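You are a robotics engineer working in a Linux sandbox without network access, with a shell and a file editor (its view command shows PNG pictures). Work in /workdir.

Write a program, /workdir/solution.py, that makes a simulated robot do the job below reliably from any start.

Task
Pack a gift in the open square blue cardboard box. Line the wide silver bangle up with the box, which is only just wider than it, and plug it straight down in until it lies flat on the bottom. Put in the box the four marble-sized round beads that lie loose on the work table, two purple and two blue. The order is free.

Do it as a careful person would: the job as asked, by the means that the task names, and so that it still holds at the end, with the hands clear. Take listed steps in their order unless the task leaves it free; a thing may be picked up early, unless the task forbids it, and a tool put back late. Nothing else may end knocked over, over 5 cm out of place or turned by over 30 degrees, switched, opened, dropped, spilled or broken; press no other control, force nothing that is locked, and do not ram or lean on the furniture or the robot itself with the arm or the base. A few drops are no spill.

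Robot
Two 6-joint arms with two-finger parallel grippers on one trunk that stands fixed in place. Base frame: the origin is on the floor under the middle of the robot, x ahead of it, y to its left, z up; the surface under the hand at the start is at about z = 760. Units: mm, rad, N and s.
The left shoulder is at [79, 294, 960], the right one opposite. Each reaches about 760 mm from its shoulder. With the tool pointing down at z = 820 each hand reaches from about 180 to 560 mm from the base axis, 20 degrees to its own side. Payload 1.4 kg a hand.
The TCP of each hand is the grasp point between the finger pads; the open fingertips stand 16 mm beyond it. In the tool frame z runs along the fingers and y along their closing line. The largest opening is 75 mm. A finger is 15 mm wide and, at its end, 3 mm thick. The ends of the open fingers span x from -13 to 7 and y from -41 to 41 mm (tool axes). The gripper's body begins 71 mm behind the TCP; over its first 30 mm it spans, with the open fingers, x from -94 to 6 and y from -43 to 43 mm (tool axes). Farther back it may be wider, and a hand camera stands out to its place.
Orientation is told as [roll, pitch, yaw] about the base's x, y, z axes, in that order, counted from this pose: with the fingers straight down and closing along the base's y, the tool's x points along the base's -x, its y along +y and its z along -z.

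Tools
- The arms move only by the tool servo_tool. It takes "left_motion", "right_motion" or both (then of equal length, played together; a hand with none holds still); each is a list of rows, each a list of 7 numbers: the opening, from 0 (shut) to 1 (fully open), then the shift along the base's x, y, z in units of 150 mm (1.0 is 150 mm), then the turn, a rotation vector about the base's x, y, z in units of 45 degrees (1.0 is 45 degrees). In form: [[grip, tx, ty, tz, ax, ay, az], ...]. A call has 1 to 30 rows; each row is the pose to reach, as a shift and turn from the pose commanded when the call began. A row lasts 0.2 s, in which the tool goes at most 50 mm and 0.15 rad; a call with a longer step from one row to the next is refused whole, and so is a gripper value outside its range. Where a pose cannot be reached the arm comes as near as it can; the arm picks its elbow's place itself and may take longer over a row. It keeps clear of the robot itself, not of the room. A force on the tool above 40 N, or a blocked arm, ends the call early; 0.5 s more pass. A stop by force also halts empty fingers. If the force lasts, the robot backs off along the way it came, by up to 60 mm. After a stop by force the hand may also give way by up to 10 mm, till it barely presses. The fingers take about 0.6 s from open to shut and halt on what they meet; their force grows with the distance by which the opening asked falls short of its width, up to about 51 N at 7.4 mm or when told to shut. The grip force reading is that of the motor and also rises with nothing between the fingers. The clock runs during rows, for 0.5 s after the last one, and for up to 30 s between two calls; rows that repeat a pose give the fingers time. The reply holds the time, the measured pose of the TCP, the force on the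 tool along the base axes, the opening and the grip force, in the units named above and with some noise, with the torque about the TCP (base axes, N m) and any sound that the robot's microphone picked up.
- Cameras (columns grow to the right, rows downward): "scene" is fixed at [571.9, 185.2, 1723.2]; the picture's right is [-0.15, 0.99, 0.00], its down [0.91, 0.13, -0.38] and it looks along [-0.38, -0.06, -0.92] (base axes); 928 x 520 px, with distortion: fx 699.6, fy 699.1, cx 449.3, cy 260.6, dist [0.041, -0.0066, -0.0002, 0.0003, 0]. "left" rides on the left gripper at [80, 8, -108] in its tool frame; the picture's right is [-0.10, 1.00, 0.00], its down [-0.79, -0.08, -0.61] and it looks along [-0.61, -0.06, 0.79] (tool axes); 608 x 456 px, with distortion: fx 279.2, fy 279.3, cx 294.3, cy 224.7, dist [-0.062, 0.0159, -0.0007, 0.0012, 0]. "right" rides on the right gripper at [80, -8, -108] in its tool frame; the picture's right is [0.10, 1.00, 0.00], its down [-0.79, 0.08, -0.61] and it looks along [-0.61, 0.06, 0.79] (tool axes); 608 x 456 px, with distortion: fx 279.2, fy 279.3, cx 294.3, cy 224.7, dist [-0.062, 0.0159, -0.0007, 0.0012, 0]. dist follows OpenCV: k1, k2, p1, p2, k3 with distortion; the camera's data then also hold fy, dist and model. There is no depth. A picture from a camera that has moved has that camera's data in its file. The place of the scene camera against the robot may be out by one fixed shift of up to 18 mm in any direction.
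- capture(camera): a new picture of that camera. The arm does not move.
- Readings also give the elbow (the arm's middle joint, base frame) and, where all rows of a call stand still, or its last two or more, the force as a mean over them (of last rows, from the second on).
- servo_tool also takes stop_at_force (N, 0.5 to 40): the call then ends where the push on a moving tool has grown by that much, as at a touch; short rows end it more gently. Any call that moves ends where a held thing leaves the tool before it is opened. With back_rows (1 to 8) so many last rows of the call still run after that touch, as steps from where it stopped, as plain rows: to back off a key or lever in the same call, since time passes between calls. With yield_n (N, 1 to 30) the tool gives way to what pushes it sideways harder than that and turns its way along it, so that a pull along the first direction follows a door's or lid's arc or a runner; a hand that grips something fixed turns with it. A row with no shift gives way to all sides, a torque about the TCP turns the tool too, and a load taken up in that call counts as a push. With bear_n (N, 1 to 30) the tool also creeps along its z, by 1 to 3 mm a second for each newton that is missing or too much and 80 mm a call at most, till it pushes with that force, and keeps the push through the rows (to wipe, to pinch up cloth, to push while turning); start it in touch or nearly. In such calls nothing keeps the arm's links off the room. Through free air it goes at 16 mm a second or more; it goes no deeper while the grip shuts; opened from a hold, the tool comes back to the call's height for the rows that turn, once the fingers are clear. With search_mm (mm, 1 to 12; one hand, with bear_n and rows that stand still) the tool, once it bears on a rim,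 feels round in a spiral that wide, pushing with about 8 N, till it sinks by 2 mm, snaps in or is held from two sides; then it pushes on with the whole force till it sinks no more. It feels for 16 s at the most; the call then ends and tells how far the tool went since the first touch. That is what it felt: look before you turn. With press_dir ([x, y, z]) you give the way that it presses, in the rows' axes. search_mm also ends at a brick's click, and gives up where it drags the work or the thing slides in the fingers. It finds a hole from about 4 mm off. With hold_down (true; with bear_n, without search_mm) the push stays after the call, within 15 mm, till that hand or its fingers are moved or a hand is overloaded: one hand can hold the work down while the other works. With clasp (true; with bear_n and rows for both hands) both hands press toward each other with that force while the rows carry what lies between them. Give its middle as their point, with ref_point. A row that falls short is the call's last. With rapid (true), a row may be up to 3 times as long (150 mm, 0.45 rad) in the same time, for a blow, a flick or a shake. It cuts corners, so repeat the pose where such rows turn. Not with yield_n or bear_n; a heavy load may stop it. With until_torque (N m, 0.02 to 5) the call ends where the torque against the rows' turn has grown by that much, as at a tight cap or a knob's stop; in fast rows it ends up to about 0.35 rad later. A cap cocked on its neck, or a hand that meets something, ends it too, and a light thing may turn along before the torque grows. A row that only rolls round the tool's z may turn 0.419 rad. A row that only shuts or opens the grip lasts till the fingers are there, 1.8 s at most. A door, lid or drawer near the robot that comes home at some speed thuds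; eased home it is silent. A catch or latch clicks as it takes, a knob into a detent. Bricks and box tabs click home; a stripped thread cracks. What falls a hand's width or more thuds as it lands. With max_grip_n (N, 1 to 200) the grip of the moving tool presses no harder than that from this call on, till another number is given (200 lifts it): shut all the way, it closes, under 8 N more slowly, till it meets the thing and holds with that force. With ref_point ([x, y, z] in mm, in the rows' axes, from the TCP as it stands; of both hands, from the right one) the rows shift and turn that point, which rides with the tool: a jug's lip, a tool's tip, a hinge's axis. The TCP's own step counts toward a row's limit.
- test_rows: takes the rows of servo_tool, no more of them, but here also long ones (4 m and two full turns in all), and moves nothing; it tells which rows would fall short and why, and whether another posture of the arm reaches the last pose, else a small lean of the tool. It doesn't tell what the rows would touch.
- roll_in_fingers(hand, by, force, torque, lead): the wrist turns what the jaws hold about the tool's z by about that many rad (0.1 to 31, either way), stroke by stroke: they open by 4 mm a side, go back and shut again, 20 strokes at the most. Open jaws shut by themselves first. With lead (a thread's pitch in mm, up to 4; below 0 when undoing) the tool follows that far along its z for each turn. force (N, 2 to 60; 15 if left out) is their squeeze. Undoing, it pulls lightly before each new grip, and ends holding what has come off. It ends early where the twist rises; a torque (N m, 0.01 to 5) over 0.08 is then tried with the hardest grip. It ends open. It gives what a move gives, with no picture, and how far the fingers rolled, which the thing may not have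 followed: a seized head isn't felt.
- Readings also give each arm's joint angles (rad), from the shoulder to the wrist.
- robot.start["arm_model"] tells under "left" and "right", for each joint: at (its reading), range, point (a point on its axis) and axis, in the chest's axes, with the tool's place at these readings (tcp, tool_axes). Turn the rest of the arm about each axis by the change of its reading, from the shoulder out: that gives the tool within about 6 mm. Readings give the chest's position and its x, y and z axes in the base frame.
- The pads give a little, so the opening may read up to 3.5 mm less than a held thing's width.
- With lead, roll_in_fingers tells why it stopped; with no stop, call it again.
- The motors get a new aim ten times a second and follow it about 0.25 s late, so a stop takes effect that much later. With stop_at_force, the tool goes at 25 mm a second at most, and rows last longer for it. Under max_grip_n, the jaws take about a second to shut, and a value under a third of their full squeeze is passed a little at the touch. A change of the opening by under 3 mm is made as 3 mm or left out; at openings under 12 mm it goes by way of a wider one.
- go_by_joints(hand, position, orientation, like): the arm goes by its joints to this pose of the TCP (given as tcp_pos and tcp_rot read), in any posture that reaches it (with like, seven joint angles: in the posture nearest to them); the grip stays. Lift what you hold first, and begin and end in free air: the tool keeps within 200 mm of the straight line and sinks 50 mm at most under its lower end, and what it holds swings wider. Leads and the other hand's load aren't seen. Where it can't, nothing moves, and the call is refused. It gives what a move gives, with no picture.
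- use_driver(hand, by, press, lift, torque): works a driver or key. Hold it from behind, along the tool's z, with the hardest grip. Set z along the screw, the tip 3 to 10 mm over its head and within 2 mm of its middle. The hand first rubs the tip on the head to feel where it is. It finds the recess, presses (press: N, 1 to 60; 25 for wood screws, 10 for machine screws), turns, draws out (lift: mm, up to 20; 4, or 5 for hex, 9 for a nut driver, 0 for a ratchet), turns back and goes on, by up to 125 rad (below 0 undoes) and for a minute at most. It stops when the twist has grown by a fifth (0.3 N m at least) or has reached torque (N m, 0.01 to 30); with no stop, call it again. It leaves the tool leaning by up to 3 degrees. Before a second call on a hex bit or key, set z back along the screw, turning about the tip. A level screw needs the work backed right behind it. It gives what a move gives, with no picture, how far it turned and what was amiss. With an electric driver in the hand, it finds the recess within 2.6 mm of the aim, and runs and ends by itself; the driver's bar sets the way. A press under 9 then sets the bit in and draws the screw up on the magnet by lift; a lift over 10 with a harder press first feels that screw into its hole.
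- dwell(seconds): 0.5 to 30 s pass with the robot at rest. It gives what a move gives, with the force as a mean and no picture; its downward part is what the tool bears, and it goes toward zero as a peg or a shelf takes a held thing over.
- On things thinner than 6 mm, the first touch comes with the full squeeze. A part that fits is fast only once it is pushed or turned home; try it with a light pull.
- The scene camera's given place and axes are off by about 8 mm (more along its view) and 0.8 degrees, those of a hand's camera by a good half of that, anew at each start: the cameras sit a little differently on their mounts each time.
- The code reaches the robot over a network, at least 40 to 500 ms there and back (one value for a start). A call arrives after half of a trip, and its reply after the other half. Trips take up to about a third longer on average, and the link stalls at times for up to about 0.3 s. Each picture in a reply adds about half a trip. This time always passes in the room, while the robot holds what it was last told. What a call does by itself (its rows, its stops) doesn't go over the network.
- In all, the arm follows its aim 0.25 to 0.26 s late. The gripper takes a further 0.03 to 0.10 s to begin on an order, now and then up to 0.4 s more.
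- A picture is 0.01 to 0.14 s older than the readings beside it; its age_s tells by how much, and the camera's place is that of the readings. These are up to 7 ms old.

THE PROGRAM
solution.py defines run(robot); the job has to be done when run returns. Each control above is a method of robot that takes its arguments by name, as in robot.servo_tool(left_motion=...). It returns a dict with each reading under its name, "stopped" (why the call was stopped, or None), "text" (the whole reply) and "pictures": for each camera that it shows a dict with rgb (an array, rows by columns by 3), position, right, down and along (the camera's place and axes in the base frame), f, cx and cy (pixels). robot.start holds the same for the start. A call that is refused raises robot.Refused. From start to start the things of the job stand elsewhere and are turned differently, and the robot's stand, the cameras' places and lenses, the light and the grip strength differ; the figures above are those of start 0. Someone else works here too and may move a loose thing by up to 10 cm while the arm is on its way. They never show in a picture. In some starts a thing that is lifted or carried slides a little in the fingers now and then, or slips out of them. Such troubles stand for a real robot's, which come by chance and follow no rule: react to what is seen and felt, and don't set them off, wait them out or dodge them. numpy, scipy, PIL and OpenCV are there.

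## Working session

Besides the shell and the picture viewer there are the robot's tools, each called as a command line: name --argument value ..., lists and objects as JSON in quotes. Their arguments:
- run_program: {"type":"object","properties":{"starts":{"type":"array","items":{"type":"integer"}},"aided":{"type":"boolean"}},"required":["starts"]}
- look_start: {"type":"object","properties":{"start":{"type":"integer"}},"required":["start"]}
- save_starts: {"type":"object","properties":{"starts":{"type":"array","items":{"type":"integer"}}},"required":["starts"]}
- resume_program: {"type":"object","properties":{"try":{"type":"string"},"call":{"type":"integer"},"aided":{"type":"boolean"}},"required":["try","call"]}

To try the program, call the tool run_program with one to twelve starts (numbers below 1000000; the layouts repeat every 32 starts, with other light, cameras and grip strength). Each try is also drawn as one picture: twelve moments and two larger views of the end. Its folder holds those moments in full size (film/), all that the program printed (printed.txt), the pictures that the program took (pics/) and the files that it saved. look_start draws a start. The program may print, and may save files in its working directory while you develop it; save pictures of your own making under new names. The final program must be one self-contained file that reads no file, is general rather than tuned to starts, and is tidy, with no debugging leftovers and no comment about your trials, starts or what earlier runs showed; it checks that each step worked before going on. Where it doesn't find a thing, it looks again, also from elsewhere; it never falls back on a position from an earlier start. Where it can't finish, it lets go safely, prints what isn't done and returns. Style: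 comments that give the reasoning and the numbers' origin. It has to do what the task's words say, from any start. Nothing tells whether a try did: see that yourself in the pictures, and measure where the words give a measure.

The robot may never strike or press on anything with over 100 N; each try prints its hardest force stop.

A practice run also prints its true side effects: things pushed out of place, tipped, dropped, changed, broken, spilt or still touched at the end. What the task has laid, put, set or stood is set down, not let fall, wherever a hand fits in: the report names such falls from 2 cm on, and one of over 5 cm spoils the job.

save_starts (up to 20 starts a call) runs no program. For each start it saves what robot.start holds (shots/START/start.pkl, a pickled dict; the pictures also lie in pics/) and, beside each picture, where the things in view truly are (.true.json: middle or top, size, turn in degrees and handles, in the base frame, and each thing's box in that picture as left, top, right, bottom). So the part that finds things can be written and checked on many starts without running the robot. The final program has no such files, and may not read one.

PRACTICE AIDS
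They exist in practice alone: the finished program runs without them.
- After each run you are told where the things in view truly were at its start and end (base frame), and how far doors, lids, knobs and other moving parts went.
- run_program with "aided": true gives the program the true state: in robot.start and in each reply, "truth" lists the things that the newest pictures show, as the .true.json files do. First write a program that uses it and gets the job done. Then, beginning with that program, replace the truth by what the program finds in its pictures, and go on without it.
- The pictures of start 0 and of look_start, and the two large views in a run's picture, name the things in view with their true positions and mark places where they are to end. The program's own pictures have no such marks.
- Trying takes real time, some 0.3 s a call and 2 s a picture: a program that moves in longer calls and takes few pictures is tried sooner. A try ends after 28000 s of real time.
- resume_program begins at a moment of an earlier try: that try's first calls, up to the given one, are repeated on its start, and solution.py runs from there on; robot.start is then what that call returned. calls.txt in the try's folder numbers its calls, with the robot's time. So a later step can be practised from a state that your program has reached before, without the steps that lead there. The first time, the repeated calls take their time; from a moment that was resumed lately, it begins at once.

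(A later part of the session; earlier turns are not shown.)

```bash
cd /workdir; cat solution.py | tail -80; cat dev/p3_arm.py
```

```text
        if self.take_bead(place, axes):
            if at_box is None:
                self.put_aside(axes)
            else:
                self.set_bead(self.best_turn(at_box))
        return False

    # ---- the whole

    def back_off(self):
        """Frees the hand: the load goes back on the table."""
        self.scene = None
        if self.load is None:
            return
        self.check_hold()
        if self.load.in_mouth and not self.lift_off():
            return
        self.carry(np.r_[self.load_place()[:2], self.arm.table], CARRY, self.arm.axes, 60.0)
        self.put_down(*self.origin)

    def work(self, step, most):
        """Repeats a step until it reports that its part is done, `most` times at most."""
        for _ in range(most):
            self.chosen = []
            try:
                if self.load is not None:
                    self.back_off()
                if self.scene is None:
                    self.survey()
                if step():
                    return
            except Missing as missing:
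                print(missing)
                return
            except (Setback, ValueError, cv2.error) as setback:      # the last two: a fit has broken down
                print(setback)
                self.failed += self.chosen
                self.scene = None

    def put_down_here(self):
        if self.load is not None:
            self.put_down(self.load_place(), self.arm.axes)

    def finish(self):
        for last in (self.back_off, self.put_down_here, self.park):
            try:
                last()
            except Setback as setback:
                print(setback)
        if not self.seated:
            print("Not done: the bangle isn't seen on the bottom of the box.")
        if len(self.packed) < BEAD_COUNT:
            print(f"Not done: only {len(self.packed)} of the {BEAD_COUNT} beads are seen in the box.")


def run(robot):
    job = Job(robot)
    # The bangle goes first, as a bead might come to lie under its edge.  Each thing takes one
    # step, or two if it changes hands, and a last one checks; the rest is room for setbacks.
    job.work(job.bangle_step, 12)
    job.work(job.bead_step, 30)
    job.finish()

KEEP={'arm_model': {'left': {'at': [0.53686, 0.26773, 0.0, 1.41825, 1.45211, 1.57516, 0.53215], 'range': [[-2.58309, 3.01942], [-1.53589, 2.05949], [0.0, 0.0], [0.03491, 3.05433], [-1.53589, 1.53589], [0.03491, 3.10669], [-2.05949, 2.05949]], 'point': [[60.0, 300.0, -40.9], [77.2, 289.8, 0.0], [77.2, 289.8, 0.0], [137.2, 254.0, 254.6], [352.2, 126.0, 286.0], [386.4, 105.7, 212.2], [352.7, 126.0, 176.7]], 'axis': [[0.0, 0.0, -1.0], [0.5114, 0.8593, 0.0], [0.0, 0.0, 0.0], [0.5114, 0.8593, 0.0], [0.5114, 0.8593, 0.0], [0.8593, -0.5114, 0.0034], [-0.0052, -0.0019, 1.0]], 'slides': [False, False, False, False, False, False, False], 'tcp': [309.3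, 126.5, 45.5], 'tool_axes': [[-1.0, 0.0046, -0.0052], [0.0046, 1.0, 0.002], [0.0052, 0.0019, -1.0]]}, 'right': {'at': [0.2447, 0.17942, 0.0, 1.64061, 1.32052, 1.57638, 0.24696], 'range': [[-2.58309, 3.01942], [-1.53589, 2.05949], [0.0, 0.0], [0.03491, 3.05433], [-1.53589, 1.53589], [0.03491, 3.10669], [-2.05949, 2.05949]], 'point': [[60.0, -300.0, -40.9], [79.4, -295.1, 0.0], [79.4, -295.1, 0.0], [125.1, -283.7, 259.8], [369.8, -222.6, 257.5], [408.2, -213.0, 183.5], [370.0, -222.8, 148.2]], 'axis': [[0.0, 0.0, 1.0], [-0.2423, 0.9702, 0.0], [0.0, 0.0, 0.0], [-0.2423, 0.9702, 0.0], [-0.2423, 0.9702, 0.0], [-0.9702, -0.2423, -0.001], [0.0023, -0.0051, -1.0]], 'slides': [False, False, False, False, False, False, False], 'tcp': [326.3, -223.4, 17.1], 'tool_axes': [[-1.0, 0.0022, -0.0023], [0.0022, 1.0, -0.0051], [0.0023, -0.0051, -1.0]]}}, 'chest position': [-0.0, 0.1, 959.9], 'chest axes': [[1.0, 0.0, 0.0], [0.0, 1.0, 0.0], [0.0, 0.0, 1.0]]}
def run(robot):
    a=Arm.__new__(Arm); a.robot,a.side,a.chain,a.lean,a.opening,a.margin=robot,"left",Chain(KEEP,"left"),AS_READ,OPENING,20.
    a.read(robot.start); a.command=a.joints+a.winding(a.joints,33.); a.aim=a.joints
    f=a.follow
    def g(c):
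        r=f(c); print(a.place.round(1),a.push,r,a.width,see()); return r
    def see():
        return [(t["centre"],t.get("tilt")) for t in robot.capture(camera="left")["truth"] if "gift" in t["name"] or "bangle" in t["name"]]
    print(see())
    a.follow=g
    axes=hand_axes(-48.2*DEG,10*DEG); pressed=a.place
    for share, rows in ((0.12, 1), (0.3, 3), (1.0, 6), (1.0, 2)):
        why=a.wind(a.command + share * (a.joints - a.command), rows)
        if why:
            print(why); a.touch_down(pressed + UP * 8, axes); break
    a.set_opening(a.width-16); print('opened',see()); a.go(a.place+UP*35,a.axes,80.,6.)
# -------------------------------------------------------------------------------------- arms

class Setback(Exception):
    """A step did not work out; the job goes on from a fresh look at the table."""


class Missing(Exception):
    """A thing is nowhere to be found."""


def hand_axes(heading, tilt):
    """Tool axes whose fingers lean by `tilt` toward `heading`; the closing line is level."""
    return turn(UP * heading) @ turn([0.0, -tilt, 0.0]) @ TOOL_DOWN


def finger_section(width, side, z):
    """Corners of a finger's cross-section at `z` along the tool."""
    thickness = np.interp(z, FINGER_OUTLINE[:5, 2], FINGER_OUTLINE[:5, 1])
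    far = TIP_X - TIP_WIDTH - FINGER_FLARE * (TIP_Z - z)
    return np.array([[x, side * (width / 2 + y), z]
                     for x, y in ((TIP_X, 0), (TIP_X, thickness), (far, TIP_THICKNESS), (far, 0))])


class Chain:
    """An arm's six joints, from the robot's own model of it."""

    def __init__(self, start, side):
        model = start["arm_model"][side]
        chest, frame = np.array(start["chest position"]), nearest_rotation(np.transpose(start["chest axes"]))
        self.used = np.any(model["axis"], axis=1)
        self.rest, self.limits = np.array(model["at"])[self.used], np.array(model["range"])[self.used]
        self.pivots = np.array(model["point"])[self.used] @ frame.T + chest
        self.hinges = unit(np.array(model["axis"])[self.used] @ frame.T)
        self.place = frame @ model["tcp"] + chest
        self.axes = frame @ nearest_rotation(np.transpose(model["tool_axes"]))

    def swing(self, joints):
        """How far the first joint has turned the arm's plane."""
        return turn(self.hinges[0] * (joints[0] - self.rest[0]))

    def forward(self, joints, lean):
        """The tool's place, axes and Jacobian.  `lean` is the turn from its axes as read to its
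        true ones.  That comes from the wrist: so it swings with the arm's plane, and it shifts
        the TCP as the hand tilts away from upright."""
        rotation, shift, hinges, pivots = np.eye(3), np.zeros(3), [], []
        for hinge, pivot, angle in zip(self.hinges, self.pivots, joints - self.rest):
            hinges.append(rotation @ hinge)
            pivots.append(rotation @ pivot + shift)
            rotation = rotation @ turn(hinge * angle)
            shift = pivots[-1] - rotation @ pivot
        place = rotation @ self.place + shift
        change, hand = turn(self.swing(joints) @ lean), place - pivots[3]
        motions = np.stack([np.cross(hinges, place - np.array(pivots)), hinges], 1)
        motions[3:] = motions[3:] @ change.T
        tilted = hand + UP * np.linalg.norm(hand)
        return place + change @ tilted - tilted, change @ rotation @ self.axes, motions.reshape(6, 6).T

    def solve(self, place, axes, lean, joints):
        """The joints for a pose, searched from `joints`, and the miss (1 rad counts as 200 mm)."""
        weights = np.repeat([1.0, 200.0], 3)
        for _ in range(25):
            now_place, now_axes, jacobian = self.forward(joints, lean)
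            miss = np.r_[place - now_place, turn_vector(axes @ now_axes.T)] * weights
            if np.abs(miss).max() < 0.02:
                break
            jacobian = jacobian * weights[:, None]
            step = np.linalg.solve(jacobian.T @ jacobian + 25 * np.eye(6), jacobian.T @ miss)
            joints = np.clip(joints + step * min(1.0, 0.4 / np.abs(step).max()), *self.limits.T)
        return joints, np.abs(miss).max()


AS_READ = np.zeros(3)
# Friction holds each joint until its command is about this far ahead (rad).
DEAD_BAND = np.array([2.5, 11.0, 6.5, 4.5, 3.0, 3.5]) / 1000
# Each joint is a spring toward its command (N mm a rad); the wrist's are very soft.
STIFFNESS = np.array([80.0, 80.0, 80.0, 10.0, 10.0, 10.0]) * 1000
# The robot's body may be in a hand's way up to the first x at the table, and the second 70 mm over it.
CLEAR_X, CLEAR_X_ABOVE = 360.0, 255.0
ROW_TIME, ROW_SHIFT, ROW_TURN, MOST_ROWS = 0.2, 150.0, 45 * DEG, 30


class Arm:
    """One arm with its gripper and camera.  Its poses are the readings, turned by `lean`."""

    def __init__(self, robot, side):
        self.robot, self.side = robot, side
        self.chain = Chain(robot.start, side)
        self.lean = AS_READ
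        self.levelled = False
        self.table = TABLE_Z                 # the table's height by this arm's readings, where it last looked
        self.table_at_box = TABLE_Z
        self.opening = OPENING               # as asked; `width` is as read
        self.margin = 20.0                   # kept from the robot's body; the map may be off by as much
        self.read(robot.start)
        self.command = self.aim = self.joints
        self.picture = picture = robot.start["pictures"][side]
        self.mount = self.nominal_mount = (self.axes.T @ (picture["position"] - self.place),
                                           self.axes.T @ camera_axes(picture))
        self.mount_fits = []
        self.refine_mount(picture)

    def read(self, reply):
        # The joints are told to 1 mrad, which is 0.5 mm; the TCP's place is told finer.
        joints = np.array(reply[f"{self.side}_joint angles"])[self.chain.used]
        axes = self.chain.forward(joints, AS_READ)[1]
        self.joints = self.chain.solve(np.array(reply[f"{self.side}_tcp_pos"]), axes, AS_READ, joints)[0]
        self.place, self.axes, _ = self.chain.forward(self.joints, self.lean)
        self.width = reply[f"{self.side}_width"]
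        self.push = reply[f"{self.side}_force"][2]

    def point(self, in_tool):
        return in_tool @ self.axes.T + self.place

    def bearing(self, place):
        """The direction from the arm's first joint to a place."""
        return np.arctan2(*(place - self.chain.pivots[0])[1::-1])

    def can_reach(self, place, axes):
        """With 0.1 rad to spare in each joint, and the elbow short of its stretched pose."""
        joints = self.chain.rest.copy()
        joints[0] += self.chain.hinges[0, 2] * wrap(self.bearing(place) - self.bearing(self.chain.place))
        joints, miss = self.chain.solve(place, axes, self.lean, joints)
        low, high = self.chain.limits.T
        return miss < 0.5 and np.all((joints > low + 0.1) & (joints < high - 0.1)) and joints[2] > 0.85

    def is_clear(self, place, axes):
        """Whether the robot's body leaves room for this pose, and for a command 20 mm below it.
        The other arm doesn't count: it is parked before this one moves."""
        if place[0] > CLEAR_X:
            return True
        row = self.row(self.joints, self.chain.solve(place - [self.margin, 0, 20], axes, self.lean, self.joints)[0])
        return "robot's body" not in self.robot.test_rows(**{f"{self.side}_motion": [row]})["text"]

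    def row(self, begin, end):
        (place, axes, _), (new_place, new_axes, _) = (self.chain.forward(q, AS_READ) for q in (begin, end))
        return np.r_[self.opening / OPENING, (new_place - place) / ROW_SHIFT,
                     turn_vector(new_axes @ axes.T) / ROW_TURN].tolist()

    def path(self, place, axes, speed):
        """One pose a row along a straight line, eased in and out over two rows.  The hand's yaw
        counts from the arm's bearing, so that the wrist never takes the way past its end."""
        angles = [Rotation.from_matrix(a @ TOOL_DOWN).as_euler("xyz") for a in (self.axes, axes)]
        for each, where in zip(angles, (self.place, place)):
            each[2] = wrap(each[2] - self.bearing(where))
        swing = abs(self.bearing(place) - self.bearing(self.place)) + np.linalg.norm(angles[1] - angles[0])
        count = np.ceil(max(np.linalg.norm(place - self.place) / (speed * ROW_TIME), swing / 0.12))
        steps = np.convolve(np.ones(max(int(count), 1)), np.ones(3 if count > 2 else 2))
        for share in np.cumsum(steps) / steps.sum():
            where = self.place + share * (place - self.place)
            between = angles[0] + share * (angles[1] - angles[0]) + UP * self.bearing(where)
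            yield where, Rotation.from_euler("xyz", between).as_matrix() @ TOOL_DOWN

    def move(self, place, axes, speed):
        """Moves the TCP on a straight line.  Returns why the robot stopped early, or None."""
        return self.steer([(*pose, 0.0) for pose in self.path(place, axes, speed)])

    def steer(self, course):
        """Follows a course of places, tool axes and forces to bear down with, one a row.

        A joint that turns back first has to cross its dead band, worth up to 10 mm at the hand.
        So each joint's command is led by that band in the way that the joint is to go."""
        joints, lead, commands = self.joints, self.command - self.joints, [self.command]
        for place, axes, force in course:
            previous, joints = joints, self.chain.solve(place, axes, self.lean, joints)[0]
            lead = np.clip(lead + 12 * (joints - previous), -DEAD_BAND, DEAD_BAND)
            command = joints + lead + self.winding(joints, force)
            step = self.row(commands[-1], command)
            # A row may go 50 mm and 0.15 rad at most.
            parts = 1 + int(max(np.linalg.norm(step[1:4]) * ROW_SHIFT / 47, np.linalg.norm(step[4:]) * ROW_TURN / 0.14))
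            commands += list(np.linspace(commands[-1], command, parts + 1)[1:])
        self.aim = joints
        for first in range(1, len(commands), MOST_ROWS):
            stopped = self.follow(commands[first:first + MOST_ROWS])
            if stopped:
                return stopped
        return None

    def winding(self, joints, force):
        """How far to wind up the joints' springs for a plumb force at the TCP.  An aim far below
        would not do: the soft wrist would bend, and the fingers would skid the way they lean."""
        return -force * self.chain.forward(joints, self.lean)[2][2] / STIFFNESS

    def follow(self, commands):
        stopped = self.send([self.row(self.command, command) for command in commands])
        # After a stop the robot takes the tool's pose as its command.
        self.command = self.joints if stopped else commands[-1]
        return stopped

    def send(self, rows, **options):
        try:
            reply = self.robot.servo_tool(**{f"{self.side}_motion": rows}, **options)
        except self.robot.Refused as refusal:
            raise Setback(f"the {self.side} arm refused a move: {refusal}") from refusal
        self.read(reply)
        # A row that falls short ends the call too.  The next try keeps farther from the body.
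        if f"{self.side} hand out of reach" in reply["text"]:
            self.margin = min(self.margin + 10, 45.0)
            return "out of reach"
        return reply["stopped"]

    def go(self, place, axes, speed=180.0, within=5.0):
        """Moves through free air, and on until the readings are `within` mm of the aim."""
        for _ in range(4):
            stopped = self.move(place, axes, speed)
            if stopped:
                raise Setback(f"the {self.side} arm was stopped: {stopped}")
            miss = np.linalg.norm(self.place - place)
            # A miss of a few mm is mostly chance.  A larger one would come again, so more of it is
            # booked as a shift of the command, which the next rows take back.
            self.command = self.command + np.clip(miss / 11, 0.25, 0.8) * (self.joints - self.aim)
            if miss < within:
                return
        if miss > 12:
            raise Setback(f"the {self.side} arm can't get to {place.round()}")

    def touch_down(self, place, axes):
        """Goes down through `place` until the fingertips rest on something.  Returns its height.

        Friction blurs both the force and the place that are read.  But the arm is soft (under 1 N a
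        mm), so falling well short of the aim, or a little short with a push, is a gentle sign of it."""
        for beyond in (8.0, 16.0, 24.0, 32.0):
            self.move(place - UP * beyond, axes, 40.0)
            short = self.place[2] - (place[2] - beyond)
            if short > 12 or short > 4.5 and self.push > 6:
                self.follow([self.joints])
                return self.point(np.array([TIP_X, 0.0, TIP_Z]))[2]
        raise Setback(f"the {self.side} hand doesn't meet the table")

    def wind(self, command, rows, still=0):
        """Winds the joints' springs up or down to `command`.  Returns why the robot stopped, or None.

        The robot may also give up a hard push between two calls without a word.  The force that is
        read is that of the springs, so this shows in it, and it counts as a stop."""
        stopped = self.follow(list(np.linspace(self.command, command, rows + 1)[1:]) + [command] * still)
        newton = self.winding(self.joints, 1.0)
        if (self.command - self.joints) @ newton / (newton @ newton) > self.push + 15:
            self.command = self.joints + self.push * newton
            return "the push was given up"
        return stopped

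    def press(self, depth, axes, force):
        """Pushes straight down for `depth` until `force` is read, and eases off again.
        The robot stops a push at 40 N and backs off; then it is done again more gently."""
        end = self.chain.solve(self.place - UP * depth, axes, self.lean, self.joints)[0]
        wound, rows = force - 3.0, 20
        for _ in range(4):
            stopped = self.wind(end + self.winding(end, wound), rows, still=4)
            if not stopped and self.push > force - 2:
                break
            wound, rows = (wound - 5.0, 20) if stopped else (wound + min(force - self.push, 10.0), 5)
        # The springs are wound by some 100 mm.  If the push is gone already, unwinding lifts the load
        # instead: so it starts with a small step, and sets the load down again if need be.
        pressed = self.place
        for share, rows in ((0.12, 1), (0.3, 3), (1.0, 6), (1.0, 2)):
            if self.wind(self.command + share * (self.joints - self.command), rows):
                self.touch_down(pressed + UP * 8, axes)
                break

    def set_opening(self, *openings, **options):
        """Goes through these openings, one a row."""
        if openings[-1] != self.opening:
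            self.opening = openings[-1]
            self.send([[opening / OPENING] + [0.0] * 6 for opening in openings], **options)

    def refine_mount(self, picture):
        """Wide open fingers are the best ruler for the camera's mount; the median of a few
        pictures keeps a dark background in one of them from spoiling it."""
        place, axes = self.nominal_mount
        if self.width > OPENING - 2 and len(self.mount_fits) < 5:
            new_place, new_axes, seen = fit_mount(picture, self.width, place, axes)
            if seen > 0.5:
                self.mount_fits.append(np.r_[new_place - place, turn_vector(new_axes @ axes.T)])
                change = np.median(self.mount_fits, 0)
                self.mount = place + change[:3], turn(change[3:]) @ axes

    def look(self):
        self.picture = self.robot.capture(camera=self.side)["pictures"][self.side]
        self.refine_mount(self.picture)
        return self.view()

    def view(self):
        """The last picture, with the fingers and the gripper's body marked as covering it."""
        view = View(self.picture, self.point(self.mount[0]), self.axes @ self.mount[1], self.table)
        for side in (-1, 1):
            for ends in ((16, 3), (3, -11), (-11, -38), (-38, -60)):
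                view.cover(self.point(np.vstack([finger_section(self.width, side, z) for z in ends])), 2)
        view.cover(self.point(np.array([[x, y, -71] for x in (-94, 6) for y in (-60, 60)])), 4)
        return view

    def level_by(self, box):
        """The box stands flat, so whatever lean it shows is the error of this arm's readings.
        Takes that out, and returns the box as the arm now sees it."""
        place, axes = self.place, self.axes
        self.lean = self.lean + self.chain.swing(self.joints).T @ np.cross(box.axes[:, 2], UP)
        self.place, self.axes, _ = self.chain.forward(self.joints, self.lean)
        change = self.axes @ axes.T
        box = Box(self.place + change @ (box.place - place), change @ box.axes, box.seen)
        self.table = self.table_at_box = box.place[2]
        self.levelled = True
        return box
```

```bash
cd /workdir; cat dev/p4_job.py; cat dev/mk.sh; cat dev/mkprobe.py
```

```text
# --------------------------------------------------------------------------------------- job

HOVER = 55.0                 # over a thing for the first look: safe even if the readings are 20 mm off
CARRY = 45.0                 # a carried thing's underside: over the box's walls, but too low for a hard fall
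PARK = np.array([CLEAR_X_ABOVE, 515.0, 950.0])   # the left hand's; out of the scene camera's way
MOVED_AT_MOST = 140.0        # someone may move a thing by 100 mm, and the cameras may disagree by 40
# A lean of 10 to 15 degrees puts the fingertips right under the soft wrist joint, and suits the
# fingers' shape and the camera; more of it lengthens the reach.
TILTS = np.array([10, 15, 5, 20, 0, 25, 30, 35]) * DEG
SWERVES = np.array([0, 25, -25, 50, -50, 75, -75, 100, -100]) * DEG
BEAD_OPENING, INSIDE_OPENING = 34.0, 26.0
GRIP_DEPTH = 12.0            # how far the tips reach into the bangle
DIP = 14 * DEG               # lowers the bangle's leading edge by 6 mm where it meets a corner's walls
PLUG_FORCE = 32.0            # push fits take up to 25 N, and friction adds some to the reading

# What a hand holds: its kind, a bead's middle or that of the bangle's top, the bangle's axis (both
# in tool axes), the opening that it was gripped at, and whether it has been down in the box's mouth.
Load = namedtuple("Load", "kind point axis width in_mouth", defaults=[False])


def tilt_of(axes):
    return np.arccos(np.clip(-axes[2, 2], -1, 1))


def level(vector):
    return unit(vector * [1, 1, 0])


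def righted(axes, axis):
    """Tool axes, turned so that `axis`, which leans by up to 30 degrees, comes upright."""
    return turn(np.cross(axis, UP)) @ axes


def pinch_point(axes, x, depth):
    """The point between the fingers, at `x` in tool axes, that is `depth` over their tips."""
    return np.array([x, 0.0, TIP_Z + (depth + (TIP_X - x) * axes[2, 0]) / axes[2, 2]])


def bead_pinch(axes):
    """Where a bead's middle is to be when the tips rest on the table."""
    return pinch_point(axes, 0.0, BEAD_RADIUS)


def bangle_pinch(axes):
    """Where the middle of the bangle's top is to be, so that both edges of each finger's back
    meet its wall.  That follows from the fingers' shape: x = -2.5 upright, +0.5 at 25 degrees."""
    return pinch_point(axes, -2.5 + 3.0 * tilt_of(axes) / (25 * DEG), GRIP_DEPTH)


def finger_points(width):
    """Points on the edges of the fingers' last 40 mm, in tool axes."""
    return np.vstack([finger_section(width, side, z) for side in (-1, 1) for z in range(16, -25, -4)])


def stances(arm, place, tilts=TILTS, swerves=SWERVES):
    """Tool axes, best first, with which an arm can work at a place on the table and over it."""
    for swerve in swerves:
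        for tilt in tilts:
            axes = hand_axes(arm.bearing(place) + swerve, tilt)
            high, low = (np.r_[place[:2], TABLE_Z + height] for height in (75, 10))
            if arm.can_reach(high, axes) and arm.can_reach(low, axes) and arm.is_clear(low, axes):
                yield axes


class Job:
    """Keeps a rough map of the things and does one step at a time, each from a fresh look."""

    def __init__(self, robot):
        self.robot = robot
        self.arms = [Arm(robot, "left"), Arm(robot, "right")]
        self.arm = None                      # the arm at work; the map is as that arm sees things
        self.load = None
        self.origin = None                   # where to put it back, and with which tool axes
        self.box, self.bangle, self.beads = None, None, []
        self.scene = None                    # the last survey's picture, until something goes wrong
        self.shoved = np.zeros(3)            # the sum of the ways that the box was shoved
        self.seated = False
        self.packed = []                     # the beads last seen in the box, from its middle
        self.chosen = []                     # the arm and the place of this step, once they are chosen
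        self.failed = []                     # the choices that ended in a setback

    # ---- finding things

    def survey(self):
        self.park()
        self.scene = View(self.robot.capture(camera="scene")["pictures"]["scene"])
        if not self.notes_box(self.scene, DEG, 10.0):
            self.sweep(self.notes_box, "the box")
        if not self.seated:
            self.notes_bangle(self.scene, 0.45, np.inf)
        self.notes_beads(self.scene)

    def notes_box(self, view, tilt_spread=4 * DEG, height_spread=15.0):
        box = find_box(view, tilt_spread, height_spread, 0.5)
        if box is not None:
            self.box = box
            self.note_packed(view)
        return box is not None

    def note_packed(self, view):
        self.packed = [bead - self.box.place for bead in find_packed(view, self.box)]

    def notes_bangle(self, view, least_score=0.38, within=350.0):
        ring = find_bangle(view, least_score, view.place, within)
        # One that lies flat is at least 25 mm off, even at a corner.
        self.bangle = ring.place if ring and not in_box(self.box, ring.place, 22.0) else None
        return self.bangle is not None

    def notes_beads(self, view):
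        # Cameras disagree by up to 30 mm, so what lies in the box is best judged within one picture.
        box = find_box(view, 4 * DEG, 15.0, 0.5) or self.box
        self.beads = [bead for bead in find_beads(view) if not in_box(box, bead)]
        return bool(self.beads)

    def sweep(self, notes, name):
        """Looks over the table with the hands' cameras until `notes(view)` finds its thing."""
        for arm, outward in zip(self.arms, (1, -1)):
            self.park(but=arm)
            self.rise(arm, HOVER + BEAD_RADIUS)
            for radius, bearing in ((400, 40), (400, 12), (400, -16), (400, -44), (260, -44), (260, 0), (260, 40)):
                axes = hand_axes(outward * bearing * DEG, 0.0)
                place = np.r_[arm.chain.pivots[0, :2] - radius * axes[:2, 0], TABLE_Z + 150]
                if arm.is_clear(place, axes):
                    arm.go(place, axes, within=12.0)
                    if notes(arm.look()):
                        return
        raise Missing(f"{name} can't be found")

    def see_box(self, view, lifted_by=np.inf):
        """Measures the box in a picture of the working hand, and levels that arm by it, unless it
        is tipped or `lifted_by` so much.  Half of its outline has to do: the bangle hides the rest."""
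        arm = self.arm
        spread = (1.5 if arm.levelled else 5.0) * DEG
        expected = np.r_[self.box.place[:2], arm.table_at_box]
        box = fit_box(view, expected, self.box.axes, spread, 6.0, 0.55) if arm.levelled else None
        # Up to half of the outline also fits a box that has been moved, so a poor fit gets a rival.
        if box is None or box.seen < 0.75:
            box = max(filter(None, (box, find_box(view, spread, 15.0, 0.55))), key=lambda fit: fit.seen, default=None)
        if box is None or np.arccos(box.axes[2, 2]) > 3 * spread or box.place[2] > expected[2] + lifted_by:
            return False
        self.box = arm.level_by(box)
        return True

    def look_at_box(self):
        """From 90 mm up with open fingers; from farther back if the box is out of reach."""
        arm = self.arm
        self.rise(arm, HOVER + BEAD_RADIUS)
        arm.set_opening(OPENING)
        back = level(arm.chain.pivots[0] - self.box.place)
        for distance, height in ((0, 90), (40, 90), (80, 110), (120, 130), (170, 130)):
            place = self.box.place + back * distance + UP * height
            poses = (hand_axes(arm.bearing(place), tilt) for tilt in TILTS[:6])
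            axes = next((axes for axes in poses if arm.can_reach(place, axes)), None)
            if axes is not None:
                arm.go(place, axes)
                if self.see_box(arm.look()):
                    view = arm.view()
                    self.note_packed(view)
                    return view
        raise Setback(f"the {arm.side} hand doesn't see the box")

    def look_into_box(self):
        """With the arm at work, or else the nearer one."""
        if self.arm is None:
            return self.take_over(min(self.arms, key=lambda arm: gap(arm.chain.pivots[0], self.box.place)))
        return self.look_at_box()

    # ---- moving about

    def rise(self, arm, height):
        """Straight up to at least this height; close to the robot's body also away from it."""
        place = np.maximum(arm.place, [CLEAR_X_ABOVE, -np.inf, arm.table + height])
        if np.linalg.norm(place - arm.place) > 5:
            arm.go(place, arm.axes, 80.0, 6.0)

    def park(self, but=None):
        self.arm = None
        for arm, outward in zip(self.arms, (1, -1)):
            place = PARK * [1, outward, 1]
            if arm is not but and gap(arm.place, place) > 30:
                self.rise(arm, HOVER + BEAD_RADIUS)
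                arm.go(place, hand_axes(outward * 50 * DEG, 0.0), within=12.0)

    def take_over(self, arm):
        """Brings an arm to work, and shifts the map by how differently it sees the box."""
        self.park(but=arm)
        self.arm, before = arm, self.box.place
        if not arm.levelled:
            self.look_at_box()
        view = self.look_at_box()
        if gap(before, self.box.place) < 45:
            for place in self.beads + ([] if self.bangle is None else [self.bangle]):
                place += self.box.place - before
        return view

    def room(self, points, but=None):
        """The least distance from these points to the box and the loose beads, but for one."""
        half = np.array([BOX_HALF, BOX_HALF, BOX_HEIGHT / 2])
        outside = np.abs((points - self.box.place) @ self.box.axes - UP * half[2]) - half
        distances = [np.linalg.norm(np.maximum(outside, 0), axis=1) + np.minimum(outside.max(1), 0)]
        distances += [np.linalg.norm(points - bead, axis=1) - BEAD_RADIUS for bead in self.beads if bead is not but]
        return np.min(distances)

    def stance_at(self, arm, place, tilts=TILTS):
        """The best way to get fingers and camera to a loose thing, or None."""
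        best, most = None, -np.inf
        for axes in stances(arm, place, tilts):
            camera = arm.mount[0]
            points = np.vstack([finger_points(BEAD_OPENING), np.linspace(camera, bead_pinch(axes), 20)[:-2],
                                camera + 25 * np.vstack([np.eye(3), -np.eye(3)])])
            room = min(self.room((points - bead_pinch(axes)) @ axes.T + place, place), 6.0)
            if room > most:
                best, most = axes, room
                if room == 6.0:
                    break
        return best

    def stances_in_box(self, arm):
        """Leans of over 25 degrees show too little of the box's inside: they are the last resort."""
        upright = any(True for each in self.arms for _ in stances(each, self.box.place, TILTS[:6], SWERVES[:1]))
        return stances(arm, self.box.place, TILTS[:6] if upright else TILTS, SWERVES[:1])

    def plan(self, arms, places, same_tilt):
        """Chooses an arm and a thing.  Returns them, the stance there, and the stance at the box,
        which is None if that arm can only hand the thing on to the other."""
        def effort(option):
            # What has failed twice goes last.  Up to 500 mm either arm works with ease, and a
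            # change of arms isn't worth its time.
            arm, place, hands_on = option
            failures = sum(each is arm and gap(where, place) < 35 for each, where in self.failed)
            reach = max(gap(arm.chain.pivots[0], end) for end in (place, place if hands_on else self.box.place))
            return failures // 2, hands_on, max(reach, 500.0), arm is not self.arm, reach

        for arm, place, hands_on in sorted(product(arms, places, (False, True)), key=effort):
            for at_box in [None] if hands_on else islice(self.stances_in_box(arm), None if same_tilt else 1):
                axes = self.stance_at(arm, place, [tilt_of(at_box)] if same_tilt and not hands_on else TILTS)
                if axes is not None:
                    self.chosen = [(arm, place)]
                    return arm, place, axes, at_box
        raise Setback("neither arm reaches what is left")

    def choose(self, places, same_tilt):
        """Brings the best arm to work, and plans again with what that arm has seen."""
        arm = self.plan(self.arms, places, same_tilt)[0]
        if arm is not self.arm:
            self.take_over(arm)
        return self.plan([arm], places, same_tilt)[1:]

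    def free_spot(self, axes):
        """A bare place on the table that both arms reach with ease, and tool axes for the working
        arm to put its load there, which it holds level with `axes`."""
        def merit(spot):
            disc = np.vstack([circle(spot, UP, radius, 24) for radius in (0, 20, 40, 55)])
            bare = is_plain(self.scene.sample(self.scene.pixel(disc), self.scene.tint)).mean()
            reach = max(gap(spot, arm.chain.pivots[0]) for arm in self.arms)
            return min(self.room(disc), 25.0) + 100 * bare - 0.1 * reach

        spots = [np.array([x, y, TABLE_Z]) for x in range(320, 461, 14) for y in range(-140, 141, 14)]
        for spot in sorted(spots, key=merit, reverse=True):
            for there in stances(self.arm, spot, [min(tilt_of(axes), 30 * DEG)], SWERVES[:1]):
                return spot, there
        raise Setback(f"the {self.arm.side} arm reaches no free place")

    # ---- holding things

    def check_hold(self):
        if abs(self.arm.width - self.load.width) > 7:
            kind, self.load = self.load.kind, None
            raise Setback(f"the {kind} has left the fingers")

    def underside(self, axes):
        """From the TCP to the middle of the load's underside.  The fingers taper, so they spread by
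        1 mm for each 2 mm that the bangle slides down them."""
        if self.load.kind == "bead":
            return axes @ self.load.point - UP * BEAD_RADIUS
        slide = 2 * max(self.arm.width - self.load.width - 0.3, 0.0)
        return axes @ (self.load.point - self.load.axis * (BANGLE_HEIGHT + slide))

    def load_place(self):
        return self.arm.place + self.underside(self.arm.axes)

    def over(self, place, rise, axes):
        """Where the TCP has to be for the load's underside to be `rise` over a place."""
        return place + UP * rise - self.underside(axes)

    def carry(self, place, rise, axes, speed=100.0, within=5.0):
        self.arm.go(self.over(place, rise, axes), axes, speed, within)
        self.check_hold()

    def let_go(self):
        """A bead is let go little by little and by 2 mm a side only: fingers that snap open
        overshoot, and would kick its neighbours and the light box."""
        arm, load, self.load = self.arm, self.load, None
        steps = [-2.5, -2.5, 1.0, 1.0, 4.5] if load.kind == "bead" else [-16.0]
        arm.set_opening(*(load.width + step for step in steps))
        self.rise(arm, HOVER + BEAD_RADIUS)
< truncated lines 297-436 >
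...           now = turn(swing * levelled) @ dipped
            course.append((self.over(start + leaning * (end - start), 0.0, now), now, 8.0 * leaning))
        self.arm.steer(course)

    def plug_bangle(self, axes):
        """The box is about 1 mm a side wider than the bangle, the arm hits a place to 2 or 3 mm,
        and a bangle that lands on the rim sticks there.  So it is lined up by touch, with one
        edge dipped into a corner, and only then levelled and pushed straight down."""
        for _ in range(3):
            way, dipped = self.corner(axes)
            self.dip(way, dipped)
            self.shoved += way
            if self.shove(way, dipped):
                self.level_off(way, dipped, axes)
                self.push_home(axes)
                return
            self.carry(self.load_place(), 15.0, dipped, 40.0)
        raise Setback("the bangle doesn't find the box's mouth")

    def push_home(self, axes):
        self.check_hold()
        self.arm.press(self.from_mouth()[2] + BOX_HEIGHT - BOX_FLOOR, axes, PLUG_FORCE)
        self.let_go()

    def levelling(self):
        """Tool axes near the present ones that hold the bangle level."""
        return righted(self.arm.axes, self.arm.axes @ self.load.axis)

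    def lift_off(self):
        """Lifts the bangle straight off the box.  If the light box comes along, the fit already
        holds, so the bangle is pushed home instead.  Returns whether it is still in the hand."""
        arm, self.load = self.arm, self.load._replace(in_mouth=False)
        self.carry(np.r_[self.load_place()[:2], arm.table_at_box], CARRY, arm.axes, 40.0)
        if not self.see_box(self.look_past_bangle(), lifted_by=10.0):
            self.push_home(self.levelling())
        return self.load is not None

    def is_sunk(self, ring, height, lean):
        """Whether the bangle is in the box, within these limits of lying flat on its bottom."""
        offset = ring.place - self.box.place - UP * (BOX_FLOOR + BANGLE_HEIGHT)
        return ring.seen > 0.6 and np.hypot(*offset[:2]) < 6 and offset[2] < height and ring.axis[2] > np.cos(lean)

    def grip_at_box(self, ring):
        """Grips a bangle that may lean, with the closing line along its level diameter, so that
        it sits in the fingers as a flat one does."""
        def misfit(axes):
            up = righted(axes, ring.axis)[2]
            return max(abs(up[1]) + 0.5 * abs(up[0] + np.sin(12 * DEG)), 0.08)

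        def place(height):
            return ring.place + ring.axis * height - axes @ bangle_pinch(righted(axes, ring.axis))

        arm = self.arm
        axes = min(stances(arm, ring.place), key=misfit, default=None)
        if axes is None:
            raise Setback(f"the {arm.side} arm doesn't reach the bangle")
        for height, opening in ((45.0, OPENING), (25.0, INSIDE_OPENING)):
            arm.set_opening(opening)
            arm.go(place(height), axes, 60.0)
            # From here it may be seen almost edge-on; then the earlier look has to do.
            again = find_bangle_at_box(arm.look(), self.box)
            if again and gap(again.place, ring.place) < 20:
                ring = again
        self.origin = self.free_spot(righted(axes, ring.axis))
        arm.go(place(0.0), axes, 40.0, np.inf)
        point, axis = arm.axes.T @ (ring.place - arm.place) * [1, 0, 1], arm.axes.T @ ring.axis
        self.spread()
        self.load = Load("bangle", point, axis, arm.width, gap(ring.place, self.box.place) < 15)

    def right_bangle(self, ring):
        """A bangle that only stands too high is pushed home.  One that leans on the rim would jam
        under a push, so it is put back on the table for a new start."""
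        self.grip_at_box(ring)
        if self.is_sunk(ring, 12.0, 8 * DEG):
            self.push_home(self.levelling())
        else:
            self.back_off()

    def bangle_step(self):
        """Does the next thing for the bangle.  Returns True once it lies on the box's bottom."""
        if self.bangle is None:
            # Only a bangle that has been in the hand can be in or on the box.
            ring = None if self.origin is None else find_bangle_at_box(self.look_into_box(), self.box)
            # A picture tells its height to about 1 mm and its lean to about 2 degrees.
            self.seated = ring is not None and self.is_sunk(ring, 2.2, 3.5 * DEG)
            if ring is None:
                self.sweep(self.notes_bangle, "the bangle")
            elif not self.seated:
                self.right_bangle(ring)
            return self.seated
        _, axes, at_box = self.choose([self.bangle], same_tilt=True)
        if self.take_bangle(axes):
            if at_box is None:
                self.put_aside(axes)
            else:
                self.plug_bangle(at_box)
        return False

    # ---- the beads

    def see_bead(self, near, within):
        """The loose bead nearest to a place.  The fingers may hide most of its outline."""
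        view = self.arm.look()
        for has_colour, reach in ((is_shaded_bead_coloured, min(within, 30.0)), (is_bead_coloured, within)):
            beads = find_beads(view, 0.3, has_colour)
            seen = [bead for bead in beads if gap(bead, near) < reach and not in_box(self.box, bead)]
            if seen:
                return min(seen, key=lambda bead: gap(bead, near))
        raise Setback("a bead isn't where it was seen")

    def take_bead(self, place, axes):
        """Takes it with the tips on the table.  Returns False if it has been moved meanwhile."""
        arm, pinch = self.arm, bead_pinch(axes)
        arm.set_opening(BEAD_OPENING, max_grip_n=200.0)
        arm.go(place + UP * HOVER - axes @ pinch, axes)
        bead = self.see_bead(place, MOVED_AT_MOST)
        self.beads = [other for other in self.beads if other is not place and gap(other, bead) > 2 * BEAD_RADIUS]
        if gap(bead, place) > 30:
            self.beads.append(bead)
            return False
        arm.go(bead + UP * 24 - axes @ pinch, axes, 60.0)
        bead = self.see_bead(bead, 12.0)
        # The tips skid by chance as they land.  The pads reach 7 mm beyond the aim, so 5 mm off still holds.
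        for tolerance in (3.0, 3.5, 4.0, 5.0):
            arm.move(bead + UP * 8 - axes @ pinch, axes, 60.0)
            arm.table = arm.touch_down(bead - axes @ pinch, axes)
            bead = self.see_bead(bead, 25.0)
            if gap(bead, arm.point(pinch)) < tolerance:
                break
        else:
            raise Setback("the fingers don't get round the bead")
        point = arm.axes.T @ (bead - arm.place) * [1, 0, 1]
        arm.set_opening(0.0, max_grip_n=20.0)
        # The pads give by up to 3.5 mm.
        if not 11 < arm.width < 19:
            arm.set_opening(BEAD_OPENING)
            raise Setback("the fingers missed the bead")
        self.load, self.origin = Load("bead", point, None, arm.width), (bead, axes)
        self.carry(bead, CARRY - BEAD_RADIUS, axes, 80.0, 6.0)
        return True

    def see_box_under_bead(self):
        view, bead = self.arm.look(), self.arm.point(self.load.point)
        view.cover(circle(bead, unit(bead - view.place), BEAD_RADIUS, 16), 6)
        if not self.see_box(view):
            raise Setback("the box isn't to be seen under the bead")
        return view

    def best_spot(self, others, axes):
        """Where on the box's floor bead and fingers keep clear of the bangle and best clear of the
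        other beads; of equal places the outermost, which leaves room for the next.  Places count
        from the box's middle.  Returns the spot and its merit, which is about the room in mm."""
        fingers = (finger_points(self.load.width + 4) - self.load.point) @ axes.T
        low = fingers[fingers[:, 2] < BANGLE_HEIGHT - BEAD_RADIUS + 2]
        others = [other * [1, 1, 0] for other in others]

        def merit(spot):
            wall = BANGLE_INNER - np.linalg.norm((low + spot)[:, :2], axis=1).max()
            room, wedged = 8.0, 0.0
            for other in others:
                beside = np.linalg.norm(spot + low - other, axis=1).min() - BEAD_RADIUS
                room = min(room, beside, gap(spot, other) - 2 * BEAD_RADIUS)
                # With its overshoot and the arm's error, an opening finger may come 5 mm farther.  A
                # neighbour then rolls aside; but if the bangle stops it, the light box is thrown.
                rolled = other + axes[:, 1] * np.copysign(max(5 - beside, 0), (other - spot) @ axes[:, 1])
                wedged += max(np.linalg.norm(rolled) - (BANGLE_INNER - BEAD_RADIUS), 0)
            return room - wedged + 0.1 * np.linalg.norm(spot) + 3 * min(wall - 3, 0)

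        spot = max((np.array([x, y, 0.0]) for x in range(-16, 17, 2) for y in range(-16, 17, 2)), key=merit)
        return spot, merit(spot)

    def best_turn(self, axes):
        """These tool axes, or ones turned by up to 50 degrees if that gains room: 1 mm for 1 rad."""
        def merit(turned):
            return self.best_spot(self.packed, turned)[1] - np.linalg.norm(turn_vector(turned @ axes.T))

        return max((axes, *stances(self.arm, self.box.place, [tilt_of(axes)], SWERVES[1:5])), key=merit)

    def lower_bead(self, axes):
        """Lowers the bead inside the bangle until it touches.  Returns how far over the floor that is."""
        for _ in range(3):
            aimed = self.box.place
            self.carry(aimed, CARRY, axes)
            view = self.see_box_under_bead()
            if gap(aimed, self.box.place) < 15:
                break
        hidden = [bead for bead in self.packed if not view.shows(view.pixel(self.box.place + bead))]
        spot, _ = self.best_spot([bead - self.box.place for bead in find_packed(view, self.box)] + hidden, axes)
        for _ in range(3):
            self.carry(self.box.place + spot, BOX_HEIGHT + 4, axes, 60.0)
            self.see_box_under_bead()
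            if gap(self.from_mouth(), spot) < 4:
                break
        self.arm.touch_down(self.over(self.box.place + spot, BOX_FLOOR, axes), axes)
        self.check_hold()
        return self.from_mouth()[2] + BOX_HEIGHT - BOX_FLOOR

    def set_bead(self, axes):
        """Sets the bead down on the box's floor.  Where it or a finger lands on another bead, that
        one rolls aside, and the next try is planned from a new picture."""
        for _ in range(5):
            if self.lower_bead(axes) < 6.0 and gap(self.load_place(), self.box.place) < BANGLE_INNER - BEAD_RADIUS:
                before = len(self.packed)
                self.let_go()
                self.look_at_box()
                if len(self.packed) <= before:
                    raise Setback("the hand's camera doesn't see one more bead in the box")
                return
            self.carry(np.r_[self.load_place()[:2], self.box.place[2]], CARRY, axes, 60.0, 8.0)
        raise Setback("the bead doesn't get down to the box's floor")

    def bead_step(self):
        """Does the next thing for the beads.  Returns True once all are seen in the box."""
        for look in (self.survey, self.look_into_box, lambda: self.sweep(self.notes_beads, "a bead")):
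            if not self.beads and len(self.packed) < BEAD_COUNT:
                look()
        if len(self.packed) == BEAD_COUNT:
            return True
        place, axes, at_box = self.choose(self.beads, same_tilt=False)
        if self.take_bead(place, axes):
            if at_box is None:
                self.put_aside(axes)
            else:
                self.set_bead(self.best_turn(at_box))
        return False

    # ---- the whole

    def back_off(self):
        """Frees the hand: the load goes back on the table."""
        self.scene = None
        if self.load is None:
            return
        self.check_hold()
        if self.load.in_mouth and not self.lift_off():
            return
        self.carry(np.r_[self.load_place()[:2], self.arm.table], CARRY, self.arm.axes, 60.0)
        self.put_down(*self.origin)

    def work(self, step, most):
        """Repeats a step until it reports that its part is done, `most` times at most."""
        for _ in range(most):
            self.chosen = []
            try:
                if self.load is not None:
                    self.back_off()
                if self.scene is None:
                    self.survey()
                if step():
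                    return
            except Missing as missing:
                print(missing)
                return
            except (Setback, ValueError, cv2.error) as setback:      # the last two: a fit has broken down
                print(setback)
                self.failed += self.chosen
                self.scene = None

    def put_down_here(self):
        if self.load is not None:
            self.put_down(self.load_place(), self.arm.axes)

    def finish(self):
        for last in (self.back_off, self.put_down_here, self.park):
            try:
                last()
            except Setback as setback:
                print(setback)
        if not self.seated:
            print("Not done: the bangle isn't seen on the bottom of the box.")
        if len(self.packed) < BEAD_COUNT:
            print(f"Not done: only {len(self.packed)} of the {BEAD_COUNT} beads are seen in the box.")


def run(robot):
    job = Job(robot)
    # The bangle goes first, as a bead might come to lie under its edge.  Each thing takes one
    # step, or two if it changes hands, and a last one checks; the rest is room for setbacks.
    job.work(job.bangle_step, 12)
    job.work(job.bead_step, 30)
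    job.finish()
#!/bin/bash
cd /workdir/dev
if [ "$1" = final ]; then cat p1_head.py p2_vision.py p3_arm.py p4_job.py > ../solution.py; else cat p1_head.py p2_vision.py p3_arm.py p4_job.py $1 trace.py > ../solution.py; fi
python3 -m py_compile ../solution.py && wc -l ../solution.py; python3 -m pyflakes ../solution.py 2>/dev/null | head
import pickle,sys
run,lo,hi,side=sys.argv[1],int(sys.argv[2]),int(sys.argv[3]),sys.argv[4]
T=pickle.load(open(f'/workdir/runs/{run}/trace.pkl','rb'))
calls=[(e[1],e[2]) for e in T['log'][1:] if lo<=e[1]<=hi]
src='''
SIDE=%r
CALLS=%r
def show(robot,n):
    r=robot.capture(camera=SIDE); T=r["truth"]
    b=[t for t in T if "gift" in t["name"]][0]["centre"]
    print(n,"box",[round(x,1) for x in b],[[round(t["centre"][0]-b[0]),round(t["centre"][1]-b[1]),round(t["centre"][2])] for t in T if "large" in t["name"] and abs(t["centre"][0]-b[0])<50 and abs(t["centre"][1]-b[1])<50])
def op(robot,*ws,**k):
    r=robot.servo_tool(**{SIDE+"_motion":[[w/75]+[0.]*6 for w in ws]},**k); print("  ",ws,k,"t",r["t"],r[SIDE+"_tcp_pos"],"w",r[SIDE+"_width"],"g",r[SIDE+"_grasp_force"],r[SIDE+"_force"],r.get("sound") or "")
    show(robot,"  ")
def run(robot):
    for n,k in CALLS:
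        r=robot.servo_tool(**k)
    show(robot,"before")
''' % (side,calls)
open('/workdir/solution.py','w').write(src+''.join('    '+l+'\n' for l in sys.argv[5:]))
```

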